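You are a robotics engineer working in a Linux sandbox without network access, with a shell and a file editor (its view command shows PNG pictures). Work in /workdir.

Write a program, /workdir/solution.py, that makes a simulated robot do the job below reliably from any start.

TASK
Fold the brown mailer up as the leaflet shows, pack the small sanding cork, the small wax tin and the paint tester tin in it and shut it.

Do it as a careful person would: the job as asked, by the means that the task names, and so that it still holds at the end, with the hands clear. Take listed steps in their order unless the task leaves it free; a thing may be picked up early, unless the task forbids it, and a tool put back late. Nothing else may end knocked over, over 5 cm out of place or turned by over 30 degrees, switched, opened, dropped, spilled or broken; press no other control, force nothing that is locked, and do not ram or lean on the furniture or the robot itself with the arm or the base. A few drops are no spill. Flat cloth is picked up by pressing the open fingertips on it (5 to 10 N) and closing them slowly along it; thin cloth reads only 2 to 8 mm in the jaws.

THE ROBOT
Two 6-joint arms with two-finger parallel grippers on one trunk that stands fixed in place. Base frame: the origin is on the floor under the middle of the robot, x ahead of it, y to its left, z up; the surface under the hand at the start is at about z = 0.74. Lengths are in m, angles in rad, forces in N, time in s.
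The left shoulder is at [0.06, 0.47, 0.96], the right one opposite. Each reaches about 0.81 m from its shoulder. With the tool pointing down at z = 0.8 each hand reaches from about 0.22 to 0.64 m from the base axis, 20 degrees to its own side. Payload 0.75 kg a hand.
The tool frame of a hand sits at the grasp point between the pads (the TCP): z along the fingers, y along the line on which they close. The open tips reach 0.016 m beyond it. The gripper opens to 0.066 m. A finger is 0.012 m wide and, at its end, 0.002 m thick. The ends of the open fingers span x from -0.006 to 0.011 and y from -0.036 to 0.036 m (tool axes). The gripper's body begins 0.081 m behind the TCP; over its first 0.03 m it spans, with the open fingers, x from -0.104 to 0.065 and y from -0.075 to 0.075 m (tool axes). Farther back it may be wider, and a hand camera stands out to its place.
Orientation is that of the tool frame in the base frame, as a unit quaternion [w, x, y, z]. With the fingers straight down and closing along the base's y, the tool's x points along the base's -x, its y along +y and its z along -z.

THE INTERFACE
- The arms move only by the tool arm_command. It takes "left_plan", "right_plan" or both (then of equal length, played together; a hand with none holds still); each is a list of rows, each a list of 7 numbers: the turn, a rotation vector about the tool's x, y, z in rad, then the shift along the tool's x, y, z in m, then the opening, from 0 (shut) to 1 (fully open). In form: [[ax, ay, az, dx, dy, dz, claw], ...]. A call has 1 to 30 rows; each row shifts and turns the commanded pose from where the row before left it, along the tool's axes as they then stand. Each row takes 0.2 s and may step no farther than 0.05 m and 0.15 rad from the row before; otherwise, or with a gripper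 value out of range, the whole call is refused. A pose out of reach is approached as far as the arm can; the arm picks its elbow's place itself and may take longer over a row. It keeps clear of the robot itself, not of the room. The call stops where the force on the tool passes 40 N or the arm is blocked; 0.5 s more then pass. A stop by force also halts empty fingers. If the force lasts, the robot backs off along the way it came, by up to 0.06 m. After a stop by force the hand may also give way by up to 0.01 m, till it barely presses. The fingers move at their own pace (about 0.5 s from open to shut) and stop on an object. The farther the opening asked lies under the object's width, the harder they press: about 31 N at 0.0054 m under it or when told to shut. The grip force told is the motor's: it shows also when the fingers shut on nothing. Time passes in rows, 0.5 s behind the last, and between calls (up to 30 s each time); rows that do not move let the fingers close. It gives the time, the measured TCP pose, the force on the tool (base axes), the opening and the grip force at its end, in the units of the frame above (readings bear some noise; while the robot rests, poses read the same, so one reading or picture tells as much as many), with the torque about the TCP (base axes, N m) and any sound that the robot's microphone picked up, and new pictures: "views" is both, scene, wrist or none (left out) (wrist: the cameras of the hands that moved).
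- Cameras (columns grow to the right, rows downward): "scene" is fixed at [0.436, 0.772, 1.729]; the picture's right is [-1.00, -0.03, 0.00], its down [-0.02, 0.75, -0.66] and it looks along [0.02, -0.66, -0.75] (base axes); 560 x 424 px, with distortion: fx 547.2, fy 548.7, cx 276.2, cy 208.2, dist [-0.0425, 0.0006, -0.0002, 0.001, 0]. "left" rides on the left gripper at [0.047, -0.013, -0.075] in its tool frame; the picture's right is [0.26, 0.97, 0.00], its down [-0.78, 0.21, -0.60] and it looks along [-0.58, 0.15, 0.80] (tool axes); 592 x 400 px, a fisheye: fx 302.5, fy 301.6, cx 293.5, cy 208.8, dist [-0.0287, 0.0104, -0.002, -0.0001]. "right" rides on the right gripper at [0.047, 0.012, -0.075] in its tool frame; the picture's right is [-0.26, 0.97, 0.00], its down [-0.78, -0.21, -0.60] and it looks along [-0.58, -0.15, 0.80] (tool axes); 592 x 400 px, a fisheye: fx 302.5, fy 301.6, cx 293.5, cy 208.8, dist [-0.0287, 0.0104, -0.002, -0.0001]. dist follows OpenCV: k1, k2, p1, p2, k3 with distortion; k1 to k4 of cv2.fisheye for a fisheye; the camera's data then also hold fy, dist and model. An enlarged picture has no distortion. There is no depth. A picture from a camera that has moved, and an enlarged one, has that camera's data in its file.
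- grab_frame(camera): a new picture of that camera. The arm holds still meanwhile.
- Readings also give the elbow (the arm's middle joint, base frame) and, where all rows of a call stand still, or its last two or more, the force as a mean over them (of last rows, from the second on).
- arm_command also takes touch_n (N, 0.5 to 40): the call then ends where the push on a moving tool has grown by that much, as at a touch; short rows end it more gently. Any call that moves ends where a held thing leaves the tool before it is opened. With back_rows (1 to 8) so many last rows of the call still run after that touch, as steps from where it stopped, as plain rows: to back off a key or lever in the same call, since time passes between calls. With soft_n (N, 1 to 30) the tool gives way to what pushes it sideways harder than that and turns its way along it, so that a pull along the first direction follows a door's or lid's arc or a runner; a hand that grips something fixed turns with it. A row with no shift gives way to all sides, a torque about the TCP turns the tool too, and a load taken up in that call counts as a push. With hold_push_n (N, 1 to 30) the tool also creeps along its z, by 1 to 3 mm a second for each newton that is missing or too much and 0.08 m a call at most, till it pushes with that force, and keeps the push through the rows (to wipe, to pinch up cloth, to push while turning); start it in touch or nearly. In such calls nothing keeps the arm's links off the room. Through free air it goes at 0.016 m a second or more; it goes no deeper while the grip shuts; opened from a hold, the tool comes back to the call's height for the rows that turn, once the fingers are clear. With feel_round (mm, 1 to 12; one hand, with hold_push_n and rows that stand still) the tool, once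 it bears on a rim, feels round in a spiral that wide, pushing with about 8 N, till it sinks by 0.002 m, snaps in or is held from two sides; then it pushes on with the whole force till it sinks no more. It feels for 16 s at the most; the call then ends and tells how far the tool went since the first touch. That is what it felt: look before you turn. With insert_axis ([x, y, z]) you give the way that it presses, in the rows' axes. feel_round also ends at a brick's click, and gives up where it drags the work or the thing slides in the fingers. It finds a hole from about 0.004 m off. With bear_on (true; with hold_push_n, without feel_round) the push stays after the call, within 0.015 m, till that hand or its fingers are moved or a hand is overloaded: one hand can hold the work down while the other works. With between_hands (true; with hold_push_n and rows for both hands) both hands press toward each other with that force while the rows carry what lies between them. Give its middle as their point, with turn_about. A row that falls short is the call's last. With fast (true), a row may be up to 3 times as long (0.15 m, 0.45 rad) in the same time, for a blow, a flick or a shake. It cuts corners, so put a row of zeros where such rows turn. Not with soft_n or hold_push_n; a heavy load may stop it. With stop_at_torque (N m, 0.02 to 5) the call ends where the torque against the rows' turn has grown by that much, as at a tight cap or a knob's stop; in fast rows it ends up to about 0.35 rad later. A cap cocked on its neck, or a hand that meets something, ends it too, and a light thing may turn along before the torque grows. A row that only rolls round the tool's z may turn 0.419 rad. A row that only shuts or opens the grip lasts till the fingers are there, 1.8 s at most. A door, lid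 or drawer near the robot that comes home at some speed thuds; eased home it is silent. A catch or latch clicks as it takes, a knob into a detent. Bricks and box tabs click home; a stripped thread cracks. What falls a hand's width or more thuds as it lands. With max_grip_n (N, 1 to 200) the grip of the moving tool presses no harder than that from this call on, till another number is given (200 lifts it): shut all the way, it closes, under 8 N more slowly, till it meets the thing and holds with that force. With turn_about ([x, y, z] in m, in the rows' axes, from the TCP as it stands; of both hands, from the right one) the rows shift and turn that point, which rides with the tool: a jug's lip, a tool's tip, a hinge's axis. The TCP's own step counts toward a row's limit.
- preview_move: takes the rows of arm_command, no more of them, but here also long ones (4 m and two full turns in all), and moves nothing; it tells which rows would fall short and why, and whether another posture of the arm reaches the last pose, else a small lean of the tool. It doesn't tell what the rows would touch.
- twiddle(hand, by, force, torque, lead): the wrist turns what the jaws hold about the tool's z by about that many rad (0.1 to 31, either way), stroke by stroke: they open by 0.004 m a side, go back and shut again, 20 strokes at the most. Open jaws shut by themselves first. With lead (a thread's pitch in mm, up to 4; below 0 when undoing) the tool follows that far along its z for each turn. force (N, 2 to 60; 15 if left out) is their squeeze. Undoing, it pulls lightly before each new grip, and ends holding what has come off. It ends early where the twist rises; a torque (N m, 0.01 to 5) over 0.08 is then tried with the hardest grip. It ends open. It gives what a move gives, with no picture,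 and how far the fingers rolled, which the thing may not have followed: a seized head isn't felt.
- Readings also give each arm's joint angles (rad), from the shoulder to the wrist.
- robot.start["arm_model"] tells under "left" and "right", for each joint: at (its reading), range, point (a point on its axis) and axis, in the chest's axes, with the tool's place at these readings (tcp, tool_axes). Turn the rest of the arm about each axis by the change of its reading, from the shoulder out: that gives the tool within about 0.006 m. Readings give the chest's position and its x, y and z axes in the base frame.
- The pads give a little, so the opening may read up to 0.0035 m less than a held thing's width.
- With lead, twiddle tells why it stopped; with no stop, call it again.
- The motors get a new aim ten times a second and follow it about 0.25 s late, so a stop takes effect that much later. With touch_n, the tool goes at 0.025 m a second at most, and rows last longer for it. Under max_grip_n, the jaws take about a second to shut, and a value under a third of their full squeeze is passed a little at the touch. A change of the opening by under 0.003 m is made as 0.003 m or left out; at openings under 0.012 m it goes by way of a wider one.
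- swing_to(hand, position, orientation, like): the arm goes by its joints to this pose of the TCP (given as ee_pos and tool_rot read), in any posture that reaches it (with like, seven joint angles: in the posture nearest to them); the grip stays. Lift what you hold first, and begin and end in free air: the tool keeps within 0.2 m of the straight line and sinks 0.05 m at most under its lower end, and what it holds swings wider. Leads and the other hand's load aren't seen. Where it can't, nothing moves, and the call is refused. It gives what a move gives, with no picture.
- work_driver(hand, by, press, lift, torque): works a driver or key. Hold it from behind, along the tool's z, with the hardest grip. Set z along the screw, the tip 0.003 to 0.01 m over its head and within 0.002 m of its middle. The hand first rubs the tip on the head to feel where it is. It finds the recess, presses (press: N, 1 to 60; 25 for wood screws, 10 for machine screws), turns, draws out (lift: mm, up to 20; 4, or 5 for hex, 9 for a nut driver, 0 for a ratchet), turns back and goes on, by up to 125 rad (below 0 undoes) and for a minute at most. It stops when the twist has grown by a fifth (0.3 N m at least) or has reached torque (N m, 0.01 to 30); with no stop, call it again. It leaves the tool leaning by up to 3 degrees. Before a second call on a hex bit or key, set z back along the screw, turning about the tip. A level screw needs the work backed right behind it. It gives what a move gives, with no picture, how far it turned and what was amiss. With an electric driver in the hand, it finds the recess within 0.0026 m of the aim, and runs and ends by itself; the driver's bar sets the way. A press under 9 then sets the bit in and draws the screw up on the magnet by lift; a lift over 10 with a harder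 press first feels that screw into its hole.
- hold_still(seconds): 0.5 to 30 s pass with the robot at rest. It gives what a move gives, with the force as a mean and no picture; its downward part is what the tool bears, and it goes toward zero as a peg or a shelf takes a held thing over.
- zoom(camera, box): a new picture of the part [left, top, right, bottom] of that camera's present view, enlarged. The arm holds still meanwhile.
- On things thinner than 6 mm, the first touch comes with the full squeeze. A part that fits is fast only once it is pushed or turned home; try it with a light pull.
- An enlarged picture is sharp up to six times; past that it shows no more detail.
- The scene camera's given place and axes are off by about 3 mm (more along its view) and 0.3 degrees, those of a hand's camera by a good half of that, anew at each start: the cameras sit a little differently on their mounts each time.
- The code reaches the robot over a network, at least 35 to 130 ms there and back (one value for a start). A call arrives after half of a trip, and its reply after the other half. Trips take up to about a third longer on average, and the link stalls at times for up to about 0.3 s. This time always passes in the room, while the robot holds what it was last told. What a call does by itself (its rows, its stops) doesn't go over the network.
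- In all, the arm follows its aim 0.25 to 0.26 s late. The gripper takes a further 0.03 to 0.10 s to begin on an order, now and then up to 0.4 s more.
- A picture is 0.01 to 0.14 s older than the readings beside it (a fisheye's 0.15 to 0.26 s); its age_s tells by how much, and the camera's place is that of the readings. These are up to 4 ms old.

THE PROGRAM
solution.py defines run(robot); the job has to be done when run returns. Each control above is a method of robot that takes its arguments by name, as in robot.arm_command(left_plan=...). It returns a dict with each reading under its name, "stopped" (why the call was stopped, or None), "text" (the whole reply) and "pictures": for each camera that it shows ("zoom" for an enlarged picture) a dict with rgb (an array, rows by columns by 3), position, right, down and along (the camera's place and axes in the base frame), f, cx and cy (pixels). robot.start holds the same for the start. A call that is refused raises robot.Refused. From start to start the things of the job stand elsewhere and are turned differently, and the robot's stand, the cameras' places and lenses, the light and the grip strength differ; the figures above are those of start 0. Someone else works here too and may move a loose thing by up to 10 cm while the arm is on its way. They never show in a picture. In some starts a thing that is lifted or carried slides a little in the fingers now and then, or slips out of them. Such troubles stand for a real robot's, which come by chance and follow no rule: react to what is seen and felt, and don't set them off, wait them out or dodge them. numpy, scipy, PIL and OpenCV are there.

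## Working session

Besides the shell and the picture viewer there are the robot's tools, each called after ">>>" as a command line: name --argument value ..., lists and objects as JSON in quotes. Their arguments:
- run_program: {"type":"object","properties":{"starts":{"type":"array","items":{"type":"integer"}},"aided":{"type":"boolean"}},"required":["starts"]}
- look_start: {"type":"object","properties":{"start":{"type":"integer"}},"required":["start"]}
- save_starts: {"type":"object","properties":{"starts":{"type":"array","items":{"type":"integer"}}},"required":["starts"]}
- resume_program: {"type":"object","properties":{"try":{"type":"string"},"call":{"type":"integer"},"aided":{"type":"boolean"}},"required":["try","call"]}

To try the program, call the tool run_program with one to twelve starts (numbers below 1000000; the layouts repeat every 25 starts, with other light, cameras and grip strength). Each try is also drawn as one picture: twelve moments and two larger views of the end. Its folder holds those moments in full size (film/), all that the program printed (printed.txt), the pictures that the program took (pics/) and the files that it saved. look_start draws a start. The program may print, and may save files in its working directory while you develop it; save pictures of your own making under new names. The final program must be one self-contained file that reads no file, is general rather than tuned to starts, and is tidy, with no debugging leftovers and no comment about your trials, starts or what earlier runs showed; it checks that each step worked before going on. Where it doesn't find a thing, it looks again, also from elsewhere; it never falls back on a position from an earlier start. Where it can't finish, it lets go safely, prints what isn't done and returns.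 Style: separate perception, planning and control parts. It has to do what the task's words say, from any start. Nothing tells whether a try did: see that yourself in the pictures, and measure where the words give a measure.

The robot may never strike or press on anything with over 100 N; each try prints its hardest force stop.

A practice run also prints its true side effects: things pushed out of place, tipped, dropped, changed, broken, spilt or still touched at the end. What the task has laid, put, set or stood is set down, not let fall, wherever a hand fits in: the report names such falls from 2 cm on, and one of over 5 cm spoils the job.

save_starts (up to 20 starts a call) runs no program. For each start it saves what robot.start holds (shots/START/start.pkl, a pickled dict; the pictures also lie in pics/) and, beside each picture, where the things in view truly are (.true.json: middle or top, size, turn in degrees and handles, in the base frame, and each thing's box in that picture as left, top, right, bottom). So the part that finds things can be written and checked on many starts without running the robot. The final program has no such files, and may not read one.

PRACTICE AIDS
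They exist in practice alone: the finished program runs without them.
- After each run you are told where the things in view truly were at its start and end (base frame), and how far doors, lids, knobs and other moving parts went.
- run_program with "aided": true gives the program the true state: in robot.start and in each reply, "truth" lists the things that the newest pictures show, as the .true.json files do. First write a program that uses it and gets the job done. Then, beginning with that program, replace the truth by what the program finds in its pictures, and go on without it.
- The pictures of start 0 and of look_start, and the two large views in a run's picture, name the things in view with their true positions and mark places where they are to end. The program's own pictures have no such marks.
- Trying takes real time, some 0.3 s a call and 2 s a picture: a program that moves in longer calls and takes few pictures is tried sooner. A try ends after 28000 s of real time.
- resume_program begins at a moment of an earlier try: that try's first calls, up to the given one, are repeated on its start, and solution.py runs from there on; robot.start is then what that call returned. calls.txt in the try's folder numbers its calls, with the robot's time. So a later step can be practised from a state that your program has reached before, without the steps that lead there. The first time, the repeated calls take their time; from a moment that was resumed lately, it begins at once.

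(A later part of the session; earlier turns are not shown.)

```bash
cd /workdir; cat src/f_job.py
```

```text
# ======================================================================================
# The job
# ======================================================================================


class Unfinished(Exception):
    """The job has to be given up."""


class Hands:
    """The hands at the table: how they move about the work, hold it, look at it and carry things."""

    def __init__(self, robot):
        self.rig = Rig(robot)
        self.calibrator = Calibrator(self.rig.calibration)
        self.mailer = None
        self.places = {}
        self.holds = {}  # for a hand that holds the mailer, the name of its hold
        self.seatings = {side: [] for side in SIDES}  # for each go at a side's tabs, whether they clicked home

    def achieve(self, what, done, act, tries=4):
        """Repeats an action until its aim is seen to be reached."""
        for _ in range(tries):
            if done():
                return
            try:
                act()
            except Trouble as trouble:
                print(f"While trying to {what}: {trouble}.")
                self.let_go()
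                self.look(self.mailer.free_folds())
        if not done():
            raise Unfinished(what)

    # ---- moving; steps are given for the left hand in the mailer's frame

    def in_base(self, side, step):
        return step.mirrored(side).placed(self.mailer.frame)

    def now(self, side):
        arm = self.rig.arms[side]
        return Step(inverse(self.mailer.frame) @ arm.pose, arm.opening).mirrored(side)

    def thing_blocks(self, but=None):
        return [thing_block(thing, place) for thing, place in self.places.items() if thing != but]

    def blocks(self):
        return (mailer_blocks(self.mailer) if self.mailer else []) + self.thing_blocks()

    def do(self, side, steps, speed=12.0, free=False):
        self.rig.move(side, [self.in_base(side, step) for step in steps], speed, free)

    def travel(self, side, step):
        self.release(side)
        self.rig.travel(side, self.in_base(side, step), self.blocks())

    def stand_aside(self, side):
        self.rig.travel(side, ASIDE.mirrored(side), self.blocks())

    def approach(self, side, step, distance=70.0):
        self.travel(side, backed_off(step, distance).moved(distance / 3 * EZ))
        self.do(side, [backed_off(step, distance / 2), step], 25, free=True)

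    def withdraw(self, side, distance=70.0, opening=None):
        step = self.now(side)
        if opening is not None:
            step = step.opened(opening)
            self.do(side, [step])
        self.do(side, [backed_off(step, distance / 2), backed_off(step, distance).moved(distance / 3 * EZ)], 25, free=True)

    def press(self, side, step):
        """Sets the fingertips down and leaves them pushing. Returns how much higher than planned they rest."""
        self.approach(side, step.moved(10 * EZ))
        self.do(side, [step.moved(EZ), step.pushing(6 * unit(step.push))], 5)
        higher = self.now(side).lowest[2] - step.lowest[2]
        self.do(side, [step.moved(higher * EZ).pushing(step.push)])
        return higher

    # ---- holding

    def hold_down(self, side, hold):
        if self.holds.get(side) != hold.__name__:
            self.release(*SIDES)
            self.press(side, hold())
            self.holds[side] = hold.__name__
            self.look()

    def hold_panel(self, side, name, grip, force, frame=None):
        """Grips a standing panel, takes the mailer to `frame` by it, and bears down on it."""
        if self.holds.get(side) != name:
            self.release(*SIDES)
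            first, last = grip(self.mailer.folds_from(side))
            self.approach(side, first.opened(26))
            self.do(side, [first])
            self.holds[side] = name
            if frame is not None:
                self.mailer = Mailer(frame, self.mailer.folds)
            self.do(side, [last, last.pushing(-force * EZ)], 15)

    def release(self, *sides):
        holding = [side for side in sides if self.holds.pop(side, None)]
        for side in holding:
            self.lift_off(side)
        if holding:
            self.look()

    def lift_off(self, side):
        self.do(side, [self.now(side)])
        step = self.now(side).opened(max(self.rig.arms[side].opening, 26))
        self.do(side, [step, step.moved(6 * EZ)], 6)
        self.withdraw(side)

    def let_go(self):
        """Opens both hands and draws them back from wherever they are."""
        self.holds = {}
        for side, arm in self.rig.arms.items():
            if self.mailer and self.now(side).lowest[2] < 190:
                try:
                    self.withdraw(side, 60, min(arm.width + 16, FULL_OPENING))
                except Trouble as trouble:
                    print(f"While letting go: {trouble}.")

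    # ---- looking

    def views_from(self, lookout):
        """What the scene camera shows, and the cameras of the free hands from a lookout."""
        free = [side for side in SIDES if side not in self.holds]
        for side in free:
            self.rig.travel(side, lookout.mirrored(side), self.blocks())
        self.rig.wait(0.5)
        region = (apply(self.mailer.frame, [20, 0, 50]), 270) if self.mailer else (BENCH[:3, 3], 1000)
        return [self.rig.hand_view(side) for side in free] + [self.rig.scene_view(*region)]

    def view_from(self, side, step):
        self.rig.travel(side, step, self.blocks())
        self.rig.wait(0.5)
        return self.rig.hand_view(side)

    def find_blank(self):
        for lookout in LOOKOUTS:
            frame = find_blank(self.views_from(lookout))
            if frame is not None:
                self.mailer = Mailer(frame)
                return
        raise Unfinished("find the mailer")

    def calibrate(self, extra_height):
        """Learns from views of the flat blank where the joints and the cameras truly are."""
        views = self.views_from(LOOKOUTS[0])
        for side in SIDES:
            self.stand_aside(-side)
            views += [self.view_from(side, step) for step in calibration_views(side, self.mailer.frame, extra_height)]
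        self.rig.calibrate(self.calibrator.refined(views, self.mailer.frame))
        self.look()

    def look(self, expected=None):
        """Measures the mailer anew; `expected` has the folds that have been worked on."""
        self.mailer = self.mailer.folded(expected or {})
        for lookout in LOOKOUTS:
            seen = fit_mailer(self.views_from(lookout), self.mailer, list(expected or {}))
            if seen is not None:
                self.mailer = seen
                return
        raise Unfinished("make out the mailer")

    def seek(self, things, side):
        """Finds things anew: first from where the hand on `side` stands, then from all over the table."""
        stations = [(side, self.rig.arms[side].goal)] + search_views(self.places.get(things[0], BENCH)[:3, 3], self.blocks())
        missing, hints = list(things), []
        while missing:
            if not stations:
                raise Unfinished("find the " + " and the ".join(thing.name for thing in missing))
            side, step = stations.pop(0)
            self.stand_aside(-side)
            view = self.view_from(side, step)
            for thing in tuple(missing):
                place, sure = find_thing(thing, view)
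                if sure:
                    self.places[thing] = place
                    missing.remove(thing)
                elif place is not None and sum(is_near(place, hint, 30, 360) for hint in hints) < 2 and len(hints) < 12:
                    hints.append(place)
                    stations = close_view(place[:3, 3], self.blocks()) + stations

    # ---- carrying

    def carry(self, thing, side, plan):
        """Takes a thing along the steps (base frame) that `plan` makes for its place. Returns the last, with the jaws eased."""
        rig, arm = self.rig, self.rig.arms[side]

        def hover():
            steps = plan(self.places[thing])
            if steps is None:
                raise Trouble(f"there is no way to carry the {thing.name} from where it lies")
            rig.travel(side, hovering(steps[0]), self.blocks())
            return steps

        for _ in range(3):
            aimed_at = self.places[thing]
            hover()
            self.seek([thing], side)
            if is_near(self.places[thing], aimed_at, 15, 360):
                break
        grip, *way, end = hover()
        rig.move(side, [grip.opened(FULL_OPENING)], 20, free=True)
        rig.move(side, [grip, grip])
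        if abs(arm.width - thing.width) > 7:
            raise Trouble(f"the jaws missed the {thing.name}")
        try:
            rig.move(side, way + [end.moved(12 * EZ)], 22, carrying=True)
        except Trouble:
            if arm.width > thing.width / 2:
                rig.move(side, [arm.goal.resting_at(way[-1].lowest[2]), grip.resting_at(way[-1].lowest[2]), grip], carrying=True)
            raise
        rig.move(side, [end], 6)
        rig.move(side, [end.opened(thing.width + 8)])
        return arm.goal


class Job(Hands):
    def run(self):
        for stage in (self.survey, self.make_room, self.fold_walls, self.fold_ears, self.fold_sides, self.pack_things, self.shut):
            stage()
        print("The mailer is folded, packed and shut.")

    def survey(self):
        self.find_blank()
        self.calibrate(50)
        self.seek(THINGS, LEFT)

    def make_room(self):
        for thing in sorted(THINGS, key=lambda thing: -self.places[thing][1, 3]):
            self.achieve(f"set the {thing.name} aside", lambda: not in_the_way(self.places[thing]), lambda: self.set_aside(thing), 6)
        self.bring_to(NEAR_BENCH)
        self.calibrate(0)

    def fold_walls(self):
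        for end in (BACK, FRONT):
            self.fold(WALL_AT[end], 72, lambda: self.stand_wall_up(end))
            self.bring_to(BENCH)

    def fold_ears(self):
        for side in (RIGHT, LEFT):
            self.bring_to(BENCH)
            self.fold_flaps(side, [(EAR_AT[end], side) for end in (BACK, FRONT)], flap_hold, 80)

    def fold_sides(self):
        for side in (LEFT, RIGHT):
            self.achieve(f"lock the {NAME[side]} side", lambda: self.is_locked(side), lambda: self.lock_side(side), 5)

    def pack_things(self):
        for thing in THINGS:
            self.achieve(f"pack the {thing.name}", lambda: in_the_box(self.places[thing], self.mailer), lambda: self.pack(thing), 6)

    def shut(self):
        self.fold("lid", 84, self.shut_lid)

    def fold(self, name, least, act, tries=4):
        self.achieve(f"fold the {label(name)}", lambda: self.mailer.folds[name] >= least, act, tries)

    # ---- making room

    def set_aside(self, thing):
        """Parks a thing beside the work; one that lies too far off for that is first brought nearer."""
        blocks = self.thing_blocks(but=thing)
        for side, spots in ((LEFT, PARKING), (LEFT, HANDOVER), (RIGHT, HANDOVER)):
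            spots = [spot for spot in spots if not any(is_near(spot, frame, 95, 360) for frame, _ in blocks)]
            if transfer(thing, self.places[thing], side, spots, blocks):
                self.stand_aside(-side)
                spots = bare_spots(self.view_from(side, looking_down(side, np.mean(spots, axis=0)[:3, 3])), spots)
                if transfer(thing, self.places[thing], side, spots, blocks):
                    break
        end = self.carry(thing, side, lambda place: transfer(thing, place, side, spots, blocks))
        self.rig.move(side, [backed_off(end, 30), hovering(end)], 20, free=True)
        self.places[thing] = on_table(*apply(end.pose, TIP)[:2], 0)
        self.seek([thing], side)

    def bring_to(self, target):
        move = self.drag if self.mailer.folds["front"] < 45 else self.shift
        self.achieve("bring the mailer into place", lambda: is_near(self.mailer.frame, target), lambda: move(target), 8)

    def drag(self, target):
        self.release(*SIDES)
        paths, frame = drag(self.mailer, target)
        self.stand_aside(RIGHT if LEFT in paths else LEFT)
        for side, path in paths.items():
            higher = self.press(side, path[0].placed(inverse(self.mailer.frame)).mirrored(side))
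            path[:] = [step.moved(higher * EZ).pushing(step.push) for step in path]
        self.rig.follow(paths, 10)
        self.mailer = Mailer(frame, self.mailer.folds)
        self.holds = dict.fromkeys(paths, "drag")
        self.release(*SIDES)

    def shift(self, target):
        self.release(*SIDES)
        self.hold_panel(LEFT if self.mailer.frame[1, 3] > -30 else RIGHT, "front wall", front_hold, 0, target)
        self.release(*SIDES)

    # ---- folding

    def nip(self, side, u, edge_v, radius, top):
        """Lifts a flap off the table by its cut edge, far enough for the crease to keep some of it."""
        level = self.press(side, at_edge(np.array([u, edge_v + 5, 0])).pushing(-EZ))
        start = np.array([u, edge_v + 1, level])
        butting = at_edge(start)
        self.do(side, [butting.pushing(push) for push in ([0, -2.5, -1], [0, -3, -8], [0, -NIP_FORCE, -6])], 1.5)
        start += (self.now(side).pose - butting.pose)[:3, 3] * [0, 1, 1]
        self.do(side, nip_arc(start, radius, top), 14)
        self.do(side, [self.now(side).moved([0, 15, 10])])
        self.withdraw(side)

    def nip_ear(self, end):
        self.hold_down(LEFT, floor_hold)
        self.nip(RIGHT, end * 78, EAR_END_V, 49, 36)
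        self.look({(EAR_AT[end], RIGHT): 11})

    def raise_wall(self, end):
        ear, top = (EAR_AT[end], RIGHT), 80 if end == BACK else 58
        self.fold(ear, 6, lambda: self.nip_ear(end), 6)
        self.hold_down(LEFT, floor_hold)
        start, *wedge = under_ear(end)
        self.approach(RIGHT, start)
        self.do(RIGHT, wedge, 8)
        self.do(RIGHT, wall_raised(end, np.linspace(0, top, 5)))
        self.do(RIGHT, wall_raised(end, [0.7 * top, kept(top)]))
        self.withdraw(RIGHT, opening=32)
        self.look({WALL_AT[end]: kept(top), ear: 24})

    def stand_wall_up(self, end):
        """Bends a wall far over by one of its ears, so that it springs back to about upright."""
        wall, ear = WALL_AT[end], (EAR_AT[end], RIGHT)
        self.fold(wall, 17, lambda: self.raise_wall(end))
        self.release(*SIDES)
        grip = wall_gripped(end, self.mailer.folds[wall], self.mailer.folds[ear])
        self.approach(RIGHT, grip.opened(36))
        self.do(RIGHT, [grip])
        over, back = wall_overbent(end, self.mailer)
        self.rig.move(RIGHT, over)
        self.rig.wait(10)
        self.rig.move(RIGHT, back)
        self.mailer = Mailer(BENCH, self.mailer.folds)
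        self.withdraw(RIGHT, 80, 36)
        self.look({wall: 81, ear: 0})

    def turn_flap(self, side, name, hold, top, seconds):
        self.hold_down(-side, hold)
        folds, flap = self.mailer.folds_from(side), as_left(name, side)
        steps, rest = flap_turned(folds, flap, folds[flap], top), kept(top, seconds)
        self.approach(side, steps[0].opened(24))
        self.do(side, steps[:1])
        self.do(side, steps)
        self.rig.wait(seconds)
        self.do(side, flap_turned(folds, flap, rest, top)[::-2])
        self.withdraw(side, 60, 24)
        self.look({name: rest})

    def crimp_flap(self, side, name, hold):
        self.fold(name, 55, lambda: self.turn_flap(side, name, hold, 122, 6))
        self.hold_down(-side, hold)
        start, *sweep = crimp(self.mailer.folds_from(side), as_left(name, side))
        self.approach(side, start, 40)
        self.do(side, sweep[:5])
        self.do(side, sweep[5:])
        self.rig.wait(0.8)
        self.do(side, [step.pushing([0, 0, 0]) for step in sweep[-2::-1]] + [start])
        self.withdraw(side, 45)
        self.look({name: 90})

    def fold_flaps(self, side, names, hold, least):
        for name in names:
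            self.fold(name, 55, lambda: self.turn_flap(side, name, hold, 122, 6))
        for name in names:
            self.fold(name, least, lambda: self.crimp_flap(side, name, hold))

    def hold_for_side(self, side):
        if self.holds.get(-side) != "front wall":
            self.hold_panel(-side, "front wall", front_hold, 16, SIDE_BENCH[side])
            self.look({"front": 90})

    def nip_side(self, side):
        self.hold_for_side(side)
        self.nip(side, -10, INNER_END_V, 58, 46)
        self.look({("top", side): 6, ("inner", side): 6})

    def raise_side(self, side):
        self.achieve(f"lift the {NAME[side]} side", lambda: side_lift(self.mailer, side) > 6, lambda: self.nip_side(side), 6)
        self.hold_for_side(side)
        start, *steps = side_raised()
        self.approach(side, start)
        self.do(side, steps[:3], 8)
        self.do(side, steps[3:])
        self.rig.wait(4)
        self.do(side, steps[9:4:-1])
        self.withdraw(side)
        self.look({("outer", side): 46, ("top", side): 25, ("inner", side): 10})

    def is_locked(self, side):
        """A side is locked if it stays rolled, and its tabs were heard or have been rubbed down over and over."""
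        return self.mailer.is_rolled(side) and (any(self.seatings[side]) or len(self.seatings[side]) >= 3)

    def lock_side(self, side):
        """Rolls a side over the ears and seats its tabs."""
        self.fold(("outer", side), 28, lambda: self.raise_side(side))
        if self.mailer.is_rolled(-side):
            self.hold_for_side(side)
        else:
            self.hold_panel(-side, "back ear", back_ear_hold, 8)
            self.look({"back": 87})
        steps = side_rolled()
        self.travel(side, steps[0].moved([0, 35, 5]))
        clicks = self.rig.clicks
        self.do(side, steps[:9])
        self.do(side, steps[9:13])
        self.do(side, steps[13:])
        easing, rubbing = tabs_seated()
        for _ in range(7):
            self.do(side, easing)
            if self.rig.clicks >= clicks + 2:
                break
            self.do(side, rubbing, 2)
        self.do(side, side_released(), 15, free=True)
        self.withdraw(side)
        self.seatings[side].append(self.rig.clicks >= clicks + 2)
        self.mailer = self.mailer.folded({(name, side): ROLLED[name] for name in ("top", "inner")})
        self.look({("outer", side): 90})

    # ---- packing and shutting

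    def pack(self, thing):
        self.release(*SIDES)
        self.bring_to(PACKING_BENCH)
        self.stand_aside(RIGHT)
        frame, blocks = self.mailer.frame, self.thing_blocks(but=thing) + mailer_blocks(self.mailer)
        if not grasps(thing, self.places[thing], LEFT, [(BERTHS[thing].tilt, 0)], blocks):
            self.set_aside(thing)
        end = self.carry(thing, LEFT, lambda place: stowing(thing, place, frame, blocks))
        step = pushed_out(end.placed(inverse(frame)), BERTHS[thing])
        self.do(LEFT, [step], 4)
        self.do(LEFT, [backed_off(step, 40), backed_off(step, 85)], 15, free=True)
        self.places[thing] = shifted(frame, CARD * EZ)
        self.seek([thing], LEFT)
        self.look()

    def shut_lid(self):
        for side in (RIGHT, LEFT):
            self.fold_flaps(side, [("wing", side)], rim_hold, 86)
        self.fold("tuck", 42, lambda: self.turn_flap(LEFT, "tuck", rim_hold, 95, 10))
        self.hold_down(RIGHT, rim_hold)
        start, *steps = lid_tucked(self.mailer.folds["lid"], self.mailer.folds["tuck"])
        self.travel(LEFT, start.moved([30, 40, 25]))
        self.do(LEFT, [start.moved([10, 0, 8])], free=True)
        self.do(LEFT, [start] + steps, 6)
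        self.do(LEFT, [lid_pressed(angle) for angle in (80, 85, 90)] + [lid_pressed(90).pushing(-8 * EZ)] * 2, 4)
        self.rig.wait(10)
        self.do(LEFT, [lid_pressed(angle) for angle in (85, 75, 60)], 5)
        self.withdraw(LEFT)
        self.mailer = self.mailer.folded({"lid": 90, "tuck": 90})
        self.lift_off(RIGHT)
        self.holds = {}
        self.rig.wait(5)
        self.look({"lid": 90, "tuck": 90})


def run(robot):
    job = Job(robot)
    try:
        job.run()
    except (Unfinished, Trouble, robot.Refused) as reason:
        job.let_go()
        print(f"The job is not done: I could not {reason}." if isinstance(reason, Unfinished) else f"The job is not done: {reason}.")
```

```bash
cd /workdir; cat src/d_plan.py
```

```text
# ======================================================================================
# Planning. Strokes are lists of steps for the left hand in the mailer's frame; the right hand
# mirrors them. `end` is BACK or FRONT.
# ======================================================================================

WIDE = 62.0
SKIN = CARD / 2 + 1.0  # from the middle of the card to the middle of a fingertip that touches it
NEAR_BENCH = on_table(305, 0, 0)  # where both hands can work on the mailer while its lid lies flat
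BENCH = on_table(428, 0, 0)  # and once the lid is up
SIDE_BENCH = {side: on_table(425, -33 * side, 0) for side in SIDES}
PACKING_BENCH = on_table(420, 42, 0)  # where the left hand reaches down into the box
NIP_FORCE = 7.0
TABLE_EDGE = 285.0  # from here on there is table under a fingertip


def hand(point, tilt, roll, opening=0.0, jaw=0):
    """The step that puts a fingertip (`jaw` +1 or -1), or the middle between both, at `point`.

    The hand leans outward by `tilt`. At `roll` 0 the jaw +1 lies toward the lid and the hand's camera
    outward; at 90 that jaw lies outward and the camera toward the front.
    """
    upright = np.array([[0, 1.0, 0], [1, 0, 0], [0, 0, -1]])
    R = turn(EX, -tilt) @ turn(EZ, roll) @ upright
    return Step(pose(R, point - R @ (TIP + jaw * (opening / 2 + 1) * EY)), opening)


def pinch(folds, name, point, toward, face=1, opening=0.0, jaw=0):
    """Jaws round a panel, the fingertips at its `point` and pointing `toward` a heading, both as it lay flat.

    With `face` 1 the jaw +1 is on the panel's outside. With a `jaw` given, that one touches the panel.
    """
    z, y = np.array([cosd(toward), sind(toward), 0]), -face * EZ
    R = np.stack([np.cross(y, z), y, z], 1)
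    touching = TIP + jaw * max(opening - CARD, 0) / 2 * EY
    return Step(Mailer(None, folds).placement(name) @ pose(R, [*point, CARD / 2] - R @ touching), opening)


def backed_off(step, distance):
    return step.moved(-distance * step.pose[:3, 2])


# ---- looking


def aimed(tips, target, roll):
    """Open jaws at `tips`, with the hand's camera looking past them at `target` (base frame)."""
    ray = unit(np.subtract(target, tips))
    R = turn(EZ, heading(ray) + 90) @ hand(np.zeros(3), np.degrees(np.arccos(-ray[2])), roll).pose[:3, :3] @ turn(EY, 26)
    return Step(pose(R, tips - R @ TIP), FULL_OPENING)


LOOKOUTS = [hand(np.array(tips), 19, roll, FULL_OPENING).placed(BENCH)
            for tips, roll in (((-35, 205, 175), 0), ((-110, 200, 210), 25), ((25, 240, 240), -10))]
ASIDE = hand(np.array([-70, 340, 200]), 19, 0, FULL_OPENING).placed(BENCH)


def calibration_views(side, frame, extra_height):
    """Looks at the blank from postures that differ in every joint."""
    target = apply(frame, [50, 0, 0]) * [1, side, 1]
    origin = np.array([0, max(target[1] * 0.7, -70), TABLE_Z + extra_height])
    views = (((430, 230, 100), 0), ((440, 120, 130), -85), ((370, 30, 150), -40), ((290, 60, 140), 30), ((330, 190, 110), 85))
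    steps = [aimed(origin + tips, target, roll).mirrored(side) for tips, roll in views]
    return [step for step in steps if reaches(side, [step, step])]


def looking_down(side, point, height=170.0):
    way = (shoulder(side) - point) * [1, 1, 0]
    tips = point + height * (unit(way) * np.interp(np.linalg.norm(way), [300, 700], [0.18, 1.15]) + EZ)
    return aimed(tips * [1, side, 1], point * [1, side, 1], 0).mirrored(side)


def close_view(point, blocks):
    """A list with the side and the step from which a hand best sees a point on the table; it may be empty."""
    sides = sorted(SIDES, key=lambda side: -side * (point[1] + 100))
    views = [(side, looking_down(side, point, height)) for height in (125, 170, 230) for side in sides]
    return [(side, step) for side, step in views if reaches(side, [step, step]) and hand_gap(step, blocks + FIXED_BLOCKS) > 15][:1]


def search_views(near, blocks):
    """Sides and steps from which the hands see all of the table in reach; the nearest first."""
    aims = [(side, np.array([x, y, TABLE_Z])) for side, x, y in (
        (LEFT, 440, 100), (LEFT, 480, 240), (LEFT, 320, 200), (LEFT, 560, -120), (LEFT, 360, 400), (LEFT, 440, 440),
        (RIGHT, 280, -120), (RIGHT, 600, 40), (RIGHT, 480, -80), (RIGHT, 420, -280))]
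    aims.sort(key=lambda aim: np.linalg.norm(aim[1] - near) - 100 * aim[0])
    return [(side, step) for side, point in aims if hand_gap(step := looking_down(side, point), blocks) > 15]


# ---- holding and moving the mailer


def floor_hold():
    return hand([-16, 56, 0], 53, 0, 36).resting_at(CARD).pushing(-20 * EZ)


def flap_hold():
    return hand([0, 140, 0], 45, 0, 60).resting_at(CARD).pushing(-14 * EZ)


def rim_hold():
    """Both fingertips on top of a finished side wall, clear of the way of the lid's wing."""
    step = hand([-10, 0, 0], 58, 0, 50).resting_at(WALL + CARD)
    return step.moved((HALF_WIDTH - 2.8 - step.lowest[1]) * EY).pushing([0, -3, -15])


def front_hold(folds):
    """A grip on the front wall: as it is taken, and with the wall set upright."""
    leaning, upright = (pinch({"front": wall}, "front", (-88, 35), -32, -1) for wall in (folds["front"], 90))
    return upright.placed_like(leaning), upright


def back_ear_hold(folds):
    """A grip on a back ear that keeps the back wall from leaning out under the lid's weight."""
    ear = "back ear", LEFT
    return [flap_held(folds | {"back": wall}, ear, folds[ear]) for wall in (folds["back"], 87)]


def is_near(frame, target, way=15.0, angle=5.0):
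    change = inverse(target) @ frame
    return np.hypot(*change[:2, 3]) < way and abs(heading(change[:3, 0])) < angle


def dragging(side, name, frames):
    """Steps (base frame) in which a hand presses on the middle of a flat panel and takes it along; or None."""
    middle = np.array([*(PANELS[name].polygon.min(0) + PANELS[name].polygon.max(0)) / 2, CARD])
    points, halfway = np.array([apply(frame, middle) for frame in frames]), frames[len(frames) // 2]
    if points[:, 0].min() < TABLE_EDGE:
        return None
    pushes = 3 * unit(np.diff(points, axis=0, prepend=points[:1])) - 6 * EZ
    to_shoulder = heading(apply(inverse(halfway), shoulder(side)) - middle) - 90 * side
    for tilt, swing in ((28, 15), (45, 45), (8, 20), (45, 15), (45, -15)):
        step = hand(np.zeros(3), tilt, 0, 20).mirrored(side).placed(pose(turn(EZ, to_shoulder - side * swing), middle))
        steps = [step.resting_at(CARD).placed(frame).pushing(push) for frame, push in zip(frames, pushes)]
        whole = [backed_off(steps[0], 80)] + steps + [backed_off(steps[-1], 80)]
        if reaches(side, whole) and min(hand_gap(s, [STAND]) for s in whole) > 8:
            return steps
    return None


def drag(mailer, target):
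    """For each hand that takes part, steps (base frame) that drag the mailer toward `target`; and where it gets to.

    It takes two hands, far apart, to turn it; while much of the turn is left, they keep it farther from the robot.
    """
    level = [name for name, T in zip(PANELS, mailer.placements())
             if T[2, 2] > cosd(6) and np.ptp(PANELS[name].polygon, axis=0).prod() > 5000]
    start, change = place_of(mailer.frame), place_of(target) - place_of(mailer.frame)
    change[2] = wrap(change[2])

    def course(way, turning):
        whole = change + np.interp((1 - turning) * abs(change[2]), [10, 60], [0, 65]) * EX
        return [on_table(*start + s * whole * [way, way, turning]) for s in np.linspace(0, 1, 7)]

    for frames in (course(*shares) for shares in ((1, 1), (1, 0.6), (0.7, 0.7), (0.7, 0.35), (0.4, 0.3))):
        ways = [[way for name in level if (way := dragging(side, name, frames))] for side in SIDES]
        options = [(abs(apart - 260) - min(gap, 60), {LEFT: left, RIGHT: right}) for left, right in product(*ways)
                   if (apart := np.linalg.norm(left[0].lowest - right[0].lowest)) > 200
                   and (gap := min(map(arms_gap, left, right))) > 25]
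        if options:
            return min(options, key=lambda option: option[0])[1], frames[-1]
    frames = course(1, 0)
    for side, name in product(SIDES, level):
        if way := dragging(side, name, frames):
            return {side: way}, frames[-1]
    raise Trouble("the mailer lies out of reach")


def reaches(side, steps):
    """Whether an arm can go through these steps (base frame) without a twirl of its wrist."""
    joints = [solve_arm(side, blend(a.pose, b.pose, s), 0.03) for a, b in zip(steps, steps[1:]) for s in (0, 0.33, 0.67, 1)]
    return all(q is not None and q[4] > 0.2 for q in joints) and np.abs(np.diff(joints, axis=0)).max() < 1.5


# ---- lifting flaps off the table


def at_edge(point, tilt=5.0):
    return hand(point, tilt, 90, WIDE, 1)


def nip_arc(start, radius, top):
    """A fingertip that presses against a flap's cut edge carries it up by friction."""
    return [at_edge(start + radius * np.array([0, cosd(a) - 1, sind(a)]), 5 - a / 4)
            .pushing([0, -NIP_FORCE * cosd(a), -NIP_FORCE * sind(a)]) for a in np.linspace(0, top, 5)[1:]]


# ---- front and back wall


def ear_held_low(end, wall, ear=50.0, opening=0.0):
    name = EAR_AT[end], LEFT
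    return pinch({WALL_AT[end]: wall, name: ear}, name, (end * 92, 94), -118 if end == BACK else -70, 1, opening, 1)


def under_ear(end):
    """The outer jaw slides under a raised ear as a wedge, and the jaws shut on it."""
    slide = [hand([end * u, v, z], 58, 90, WIDE, 1) for u, v, z in ((82, 146, 12), (82, 141, 3), (84, 124, 3), (90, 102, 5))]
    return slide + [ear_held_low(end, 0, 45, WIDE)] + [ear_held_low(end, 0, 50, w) for w in (50, 40, 30, 20, 10, 0, 0)]


def wall_raised(end, angles):
    return [ear_held_low(end, a, np.interp(a, [0, 60, 80], [50, 40, 30] if end == BACK else [50, 48, 48])) for a in angles]


def wall_led(end, wall, ear=None):
    """A grip on an ear by which its wall can be bent right over: the ear is turned so that the hand stays aloft."""
    name = EAR_AT[end], LEFT
    if ear is None:
        ear = np.interp(wall, [60, 80, 105, 135], [25, 12, -15, -20])
    toward = -128 if end == BACK else np.interp(wall, [30, 70], [-56, -52])
    return pinch({WALL_AT[end]: wall, name: ear}, name, (end * 90, 106), toward, -end)


def wall_gripped(end, wall, ear):
    return wall_led(end, wall, max(ear, 50 - wall)).placed_like(wall_led(end, wall, ear))


def wall_overbent(end, mailer):
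    """Steps (base frame) in which the right hand bends a wall over, and steps that bring it back and onto the bench."""
    halfway = on_table(380, 0, 12) if end == BACK else shifted(BENCH, 12 * EX)

    def led(frame, *angles):
        return wall_led(end, *angles).mirrored(RIGHT).placed(frame)

    over = [led(blend(mailer.frame, halfway, np.interp(angle, [60, 120], [0, 1])), angle)
            for angle in np.linspace(mailer.folds[WALL_AT[end]], 146, 11)[1:]]
    back = [led(halfway, *angles) for angles in ((130,), (118,), (105,), (94, -10), (84, -4))]
    return over, back + [led(BENCH, 84, 2 * end)]


# ---- ears, wings and tuck flap


class Flap(NamedTuple):
    """How a free flap is gripped to turn it, and how the jaws come at it to crimp its crease."""

    grip: tuple
    toward: tuple  # at the start, the middle and the end of the turn
    face: int
    crimp_toward: float = 0.0
    crimp_radius: float = 0.0
    crimp_force: float = 0.0


FLAPS = {
    ("back ear", LEFT): Flap((85, 111), (-135, -144, -136), 1, -120, 24, 1.5),
    ("front ear", LEFT): Flap((-88, 108), (-16,) * 3, -1, -53, 24, 1.5),
    ("wing", LEFT): Flap((167, 106), (-150,) * 3, 1, -120, 34, 2.5),
    "tuck": Flap((246, 57), (-105,) * 3, -1),
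}


def flap_held(folds, name, angle):
    flap = FLAPS[name]
    return pinch(folds | {name: angle}, name, flap.grip, np.interp(angle, [0, 55, 120], flap.toward), flap.face)


def propped(folds, share=1.0):
    """The folds with the front and back wall set nearly upright, or a share of the way there."""
    return folds | {wall: folds[wall] + share * max(84 - folds[wall], 0) for wall in WALL_AT.values()}


def flap_turned(folds, name, low, top):
    return [flap_held(propped(folds, s), name, low + s * (top - low)) for s in np.linspace(0, 1, 7)]


def crimp(folds, name):
    """One jaw sweeps a flap round from behind; then both press it down on the panel that bears it."""
    panel, flap = PANELS[name], FLAPS[name]
    foot, radius = panel.hinge + flap.grip[0] * EX, flap.crimp_radius

    def sweep(angle):
        height = radius * sind(angle) - SKIN * cosd(angle)
        opening = height + np.interp(angle, [102, 125], [10, 2.3])
        point = foot + (radius * cosd(angle) + SKIN * sind(angle)) * panel.outward
        step = pinch({}, "floor", point[:2], flap.crimp_toward, flap.face, opening).moved((height - opening / 2 - 1) * EZ)
        push = -flap.crimp_force * np.clip((angle - folds[name]) / 50, 0, 1) * panel.outward
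        upright, leaning = (step.pushing(push).placed(Mailer(None, propped(folds, share)).placement(panel.parent))
                            for share in (1, np.interp(angle, [102, 140], [0, 1])))
        return upright.placed_like(leaning).pushing(upright.push)

    return [sweep(angle) for angle in (*np.linspace(min(folds[name] - 30, 60), 102, 5), 122, 140, 157, 172)]


# ---- side walls


def on_inner(outer, top, inner):
    """Where (v, z) a fingertip touches the outside of the inner wall."""
    mailer = Mailer(None, {("outer", LEFT): outer, ("top", LEFT): top, ("inner", LEFT): inner})
    return apply(mailer.placement(("inner", LEFT)), [0, INNER_V + 20, -1])[1:]


def side_lift(mailer, side):
    """How high the free edge of a side stands."""
    return apply(mailer.placement(("inner", side)), [0, side * INNER_END_V, 0])[2]


def side_raised():
    """The outer jaw slides under the inner wall, raises the side and lays the inner wall level."""

    def outer_jaw(place, lean):
        point = np.array([-15.0, *place])
        return hand(point, 58 - lean / 3, 90, WIDE, 1).placed(turn_about(point, EY, -lean))

    slide = [outer_jaw(place, 0) for place in ((222, 12), (217, 3), (195, 3), (172, 4))]
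    return slide + [outer_jaw(on_inner(*folds), folds[0] / 9) for folds in (
        (10, 12, 12), (30, 10, 10), (50, 10, 10), (70, 12, 12), (90, 16, 14), (91, 32, 18), (91, 48, 22), (91, 62, 26))]


def astride(place, tilt, opening, jaw):
    """The jaws on either side of a side wall, with the inner (+1) or outer (-1) fingertip at `place` (v, z)."""
    point = np.array([-18.0, *place])
    return hand(point, tilt, -90, opening, jaw).placed(turn_about(point, EY, -7))


def side_pinched(height, opening):
    return astride((HALF_WIDTH + SKIN, height), 0, opening, -1)


def side_rolled():
    """The inner jaw tips the inner wall into the box; then the jaws go down wide and gather the side at its foot."""
    tipping = [astride(on_inner(*folds), 12, WIDE, 1)
               for folds in ((40, 15, 5), (65, 25, 10), (88, 40, 20), (88, 62, 28), (86, 72, 40))]
    closing = [astride(on_inner(88, 72, 40), 12, w, 1) for w in (50, 40)]
    sinking = [astride((HALF_WIDTH + SKIN + 1, z), tilt, w, -1)
               for z, tilt, w in ((48, 10, 29), (42, 6, 26), (34, 2, 26), (24, 0, 30), (18, 0, 33), (10, 0, 35))]
    return tipping + closing + sinking + [side_pinched(10, w) for w in (29, 23, 17, 9.5)]


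def tabs_seated():
    """The jaws ease off and rise, close lightly, and rub the inner wall down till its tabs drop into their slots."""
    low, high = side_pinched(10, 9.5), side_pinched(15, 9.5)
    return [low.opened(14), high.opened(14), high.opened(14)], [high] * 4 + [side_pinched(2, 9.5)]


def side_released():
    return [side_pinched(15, 10).opened(22), astride((85, 76), 14, 0, 1).opened(22)]


# ---- lid


def lid_led(lid, tuck, reach=30.0):
    """One fingertip on the outside of the lid and one on that of the tuck flap, `reach` from their crease."""
    mailer = Mailer(None, {"back": 90, "lid": lid, "tuck": tuck})
    on_lid = apply(mailer.placement("lid"), [TUCK_U - 20, 0, -0.5])
    on_tuck = apply(mailer.placement("tuck"), [TUCK_U + reach, 0, -0.5])
    lean = np.interp(lid, [0, 60], [62, 9])
    y = unit(on_lid - on_tuck)
    z = cosd(lean) * np.cross(EY, y) - sind(lean) * EY
    R = np.stack([np.cross(y, z), y, z], 1)
    return Step(pose(R, (on_lid + on_tuck) / 2 - R @ (TIP + 5 * EX)), np.linalg.norm(on_lid - on_tuck))


def lid_pressed(lid, opening=0.0):
    point = apply(Mailer(None, {"back": 90, "lid": lid}).placement("lid"), [TUCK_U - 18, 0, -1])
    return hand(point, 11, 0, opening, 1)


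def lid_tucked(lid, tuck):
    """Brings the lid down while it curls the tuck flap in, until that is behind the front wall."""
    stages = [(20, 58), (32, 78), (42, 98), (50, 114), (62, 116), (68, 112, 26), (73, 108, 22)]
    return ([lid_led(lid, tuck - 10, 25)] + [lid_led(max(a, lid), max(b, tuck), *reach) for a, b, *reach in stages]
            + [lid_led(74, 60, 20), lid_pressed(76, 20)])


# ---- things


class Berth(NamedTuple):
    """Where a thing is set down in the box, how the hand leans meanwhile, and how far it is then pushed outward."""

    u: float
    v: float
    yaw: float
    tilt: float
    outward: float


BERTHS = {CORK: Berth(2, -28, 0, 16, 24), WAX: Berth(-17, 24, 0, 5, 26), PAINT: Berth(23, 9, -20, 27, 0)}
PARKING_YAW = 60.0
PARKING = [on_table(x, y, PARKING_YAW) for x in range(330, 451, 20) for y in range(400, 526, 25)]
HANDOVER = [on_table(x, y, 40) for x in range(320, 421, 25) for y in range(20, 146, 25)]
LOW_CARRY, HIGH_CARRY = 38.0, 80.0
REACHING_LEANS = [(0, 0), (-15, 0), (-30, 0), (-42, 0), (-47, 1), (-47, -1)]


def at_thing(yaw, tilt, askew=0):
    """Jaws round a thing, in its frame. The hand leans back from the heading `yaw` by `tilt`, and to one side if `askew`."""
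    R = turn(EZ, yaw + 14 * askew) @ turn(EX, -13 * askew) @ turn(EY, -tilt) @ turn(EX, 180)
    return Step(pose(R, -R @ TIP), 0.0).resting_at(6 + 3 * abs(askew))


def thing_block(thing, place):
    return block(place, (-thing.length / 2, -thing.width / 2, 0), (thing.length / 2, thing.width / 2, thing.height))


def in_the_way(place):
    """Whether a thing lies where the blank or the hands will pass while the mailer is folded."""
    return place[1, 3] < 370


def in_the_box(place, mailer):
    return np.all(np.abs(apply(inverse(mailer.frame), place[:3, 3])) < [HALF_DEPTH, HALF_WIDTH, WALL / 2])


def grasps(thing, place, side, leans, blocks):
    """The ways for a hand to take a thing, best first, as steps in the thing's frame."""
    options = []
    for tilt, askew in leans:
        for yaw in range(0, 360, 15 if thing.is_round else 180):
            grasp = at_thing(yaw, tilt, askew)
            step = grasp.placed(place).opened(FULL_OPENING)
            if reaches(side, [hovering(step), step, step.moved(LOW_CARRY * EZ)]):
                twist = abs(wrap(heading(step.pose[:3, 0]) - PARKING_YAW))
                options.append((abs(tilt) / 15 + 3 * abs(askew) + twist / 500 + max(10 - hand_gap(step, blocks + [STAND]), 0), grasp))
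    return [grasp for _, grasp in sorted(options, key=lambda option: option[0])]


def hovering(step):
    return backed_off(step, 65).opened(FULL_OPENING)


def transfer(thing, place, side, spots, blocks):
    """Steps (base frame) that take a thing from its place to the first of the `spots` that will do; or None."""
    for grasp in grasps(thing, place, side, REACHING_LEANS, blocks):
        start = grasp.placed(place)
        for spot in spots:
            ends = [grasp.placed(spot @ pose(turn(EZ, yaw))) for yaw in range(0, 360, 45 if thing.is_round else 180)]
            for end in sorted(ends, key=lambda step: -step.pose[:3, 1] @ start.pose[:3, 1]):
                steps = [start, start.moved(LOW_CARRY * EZ), end.moved(LOW_CARRY * EZ), end]
                if hand_gap(end.opened(FULL_OPENING), blocks + [STAND]) > 5 and reaches(side, steps):
                    return steps
    return None


def stowing(thing, place, frame, blocks):
    """Steps (base frame) in which the left hand takes a thing from its place to its berth in the box; or None."""
    berth = BERTHS[thing]
    end = at_thing(berth.yaw, berth.tilt).moved([berth.u, berth.v, CARD])
    beside = end.moved([-15 - berth.u, 155 - berth.v, 0])
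    lift, way = HIGH_CARRY, [end.moved([-20 * sind(berth.tilt), 0, HIGH_CARRY]), end]
    if apply(inverse(frame), place[:3, 3])[1] > 155:
        lift, way = LOW_CARRY, [beside.moved(LOW_CARRY * EZ), beside.moved(HIGH_CARRY * EZ)] + way
    for grasp in grasps(thing, place, LEFT, [(berth.tilt, 0)], blocks):
        steps = [grasp.placed(place), grasp.placed(place).moved(lift * EZ)] + [step.placed(frame) for step in way]
        if reaches(LEFT, steps):
            return steps
    return None


def pushed_out(step, berth):
    """The inner finger pushes a thing toward the side wall, while the hand leans away from that wall."""
    sign = np.sign(berth.v)
    inner_tip = apply(step.pose, TIP) - sign * step.opening / 2 * EY
    return step.placed(turn_about(inner_tip, EX, sign * berth.outward * 0.75)).moved(sign * berth.outward * EY)
```

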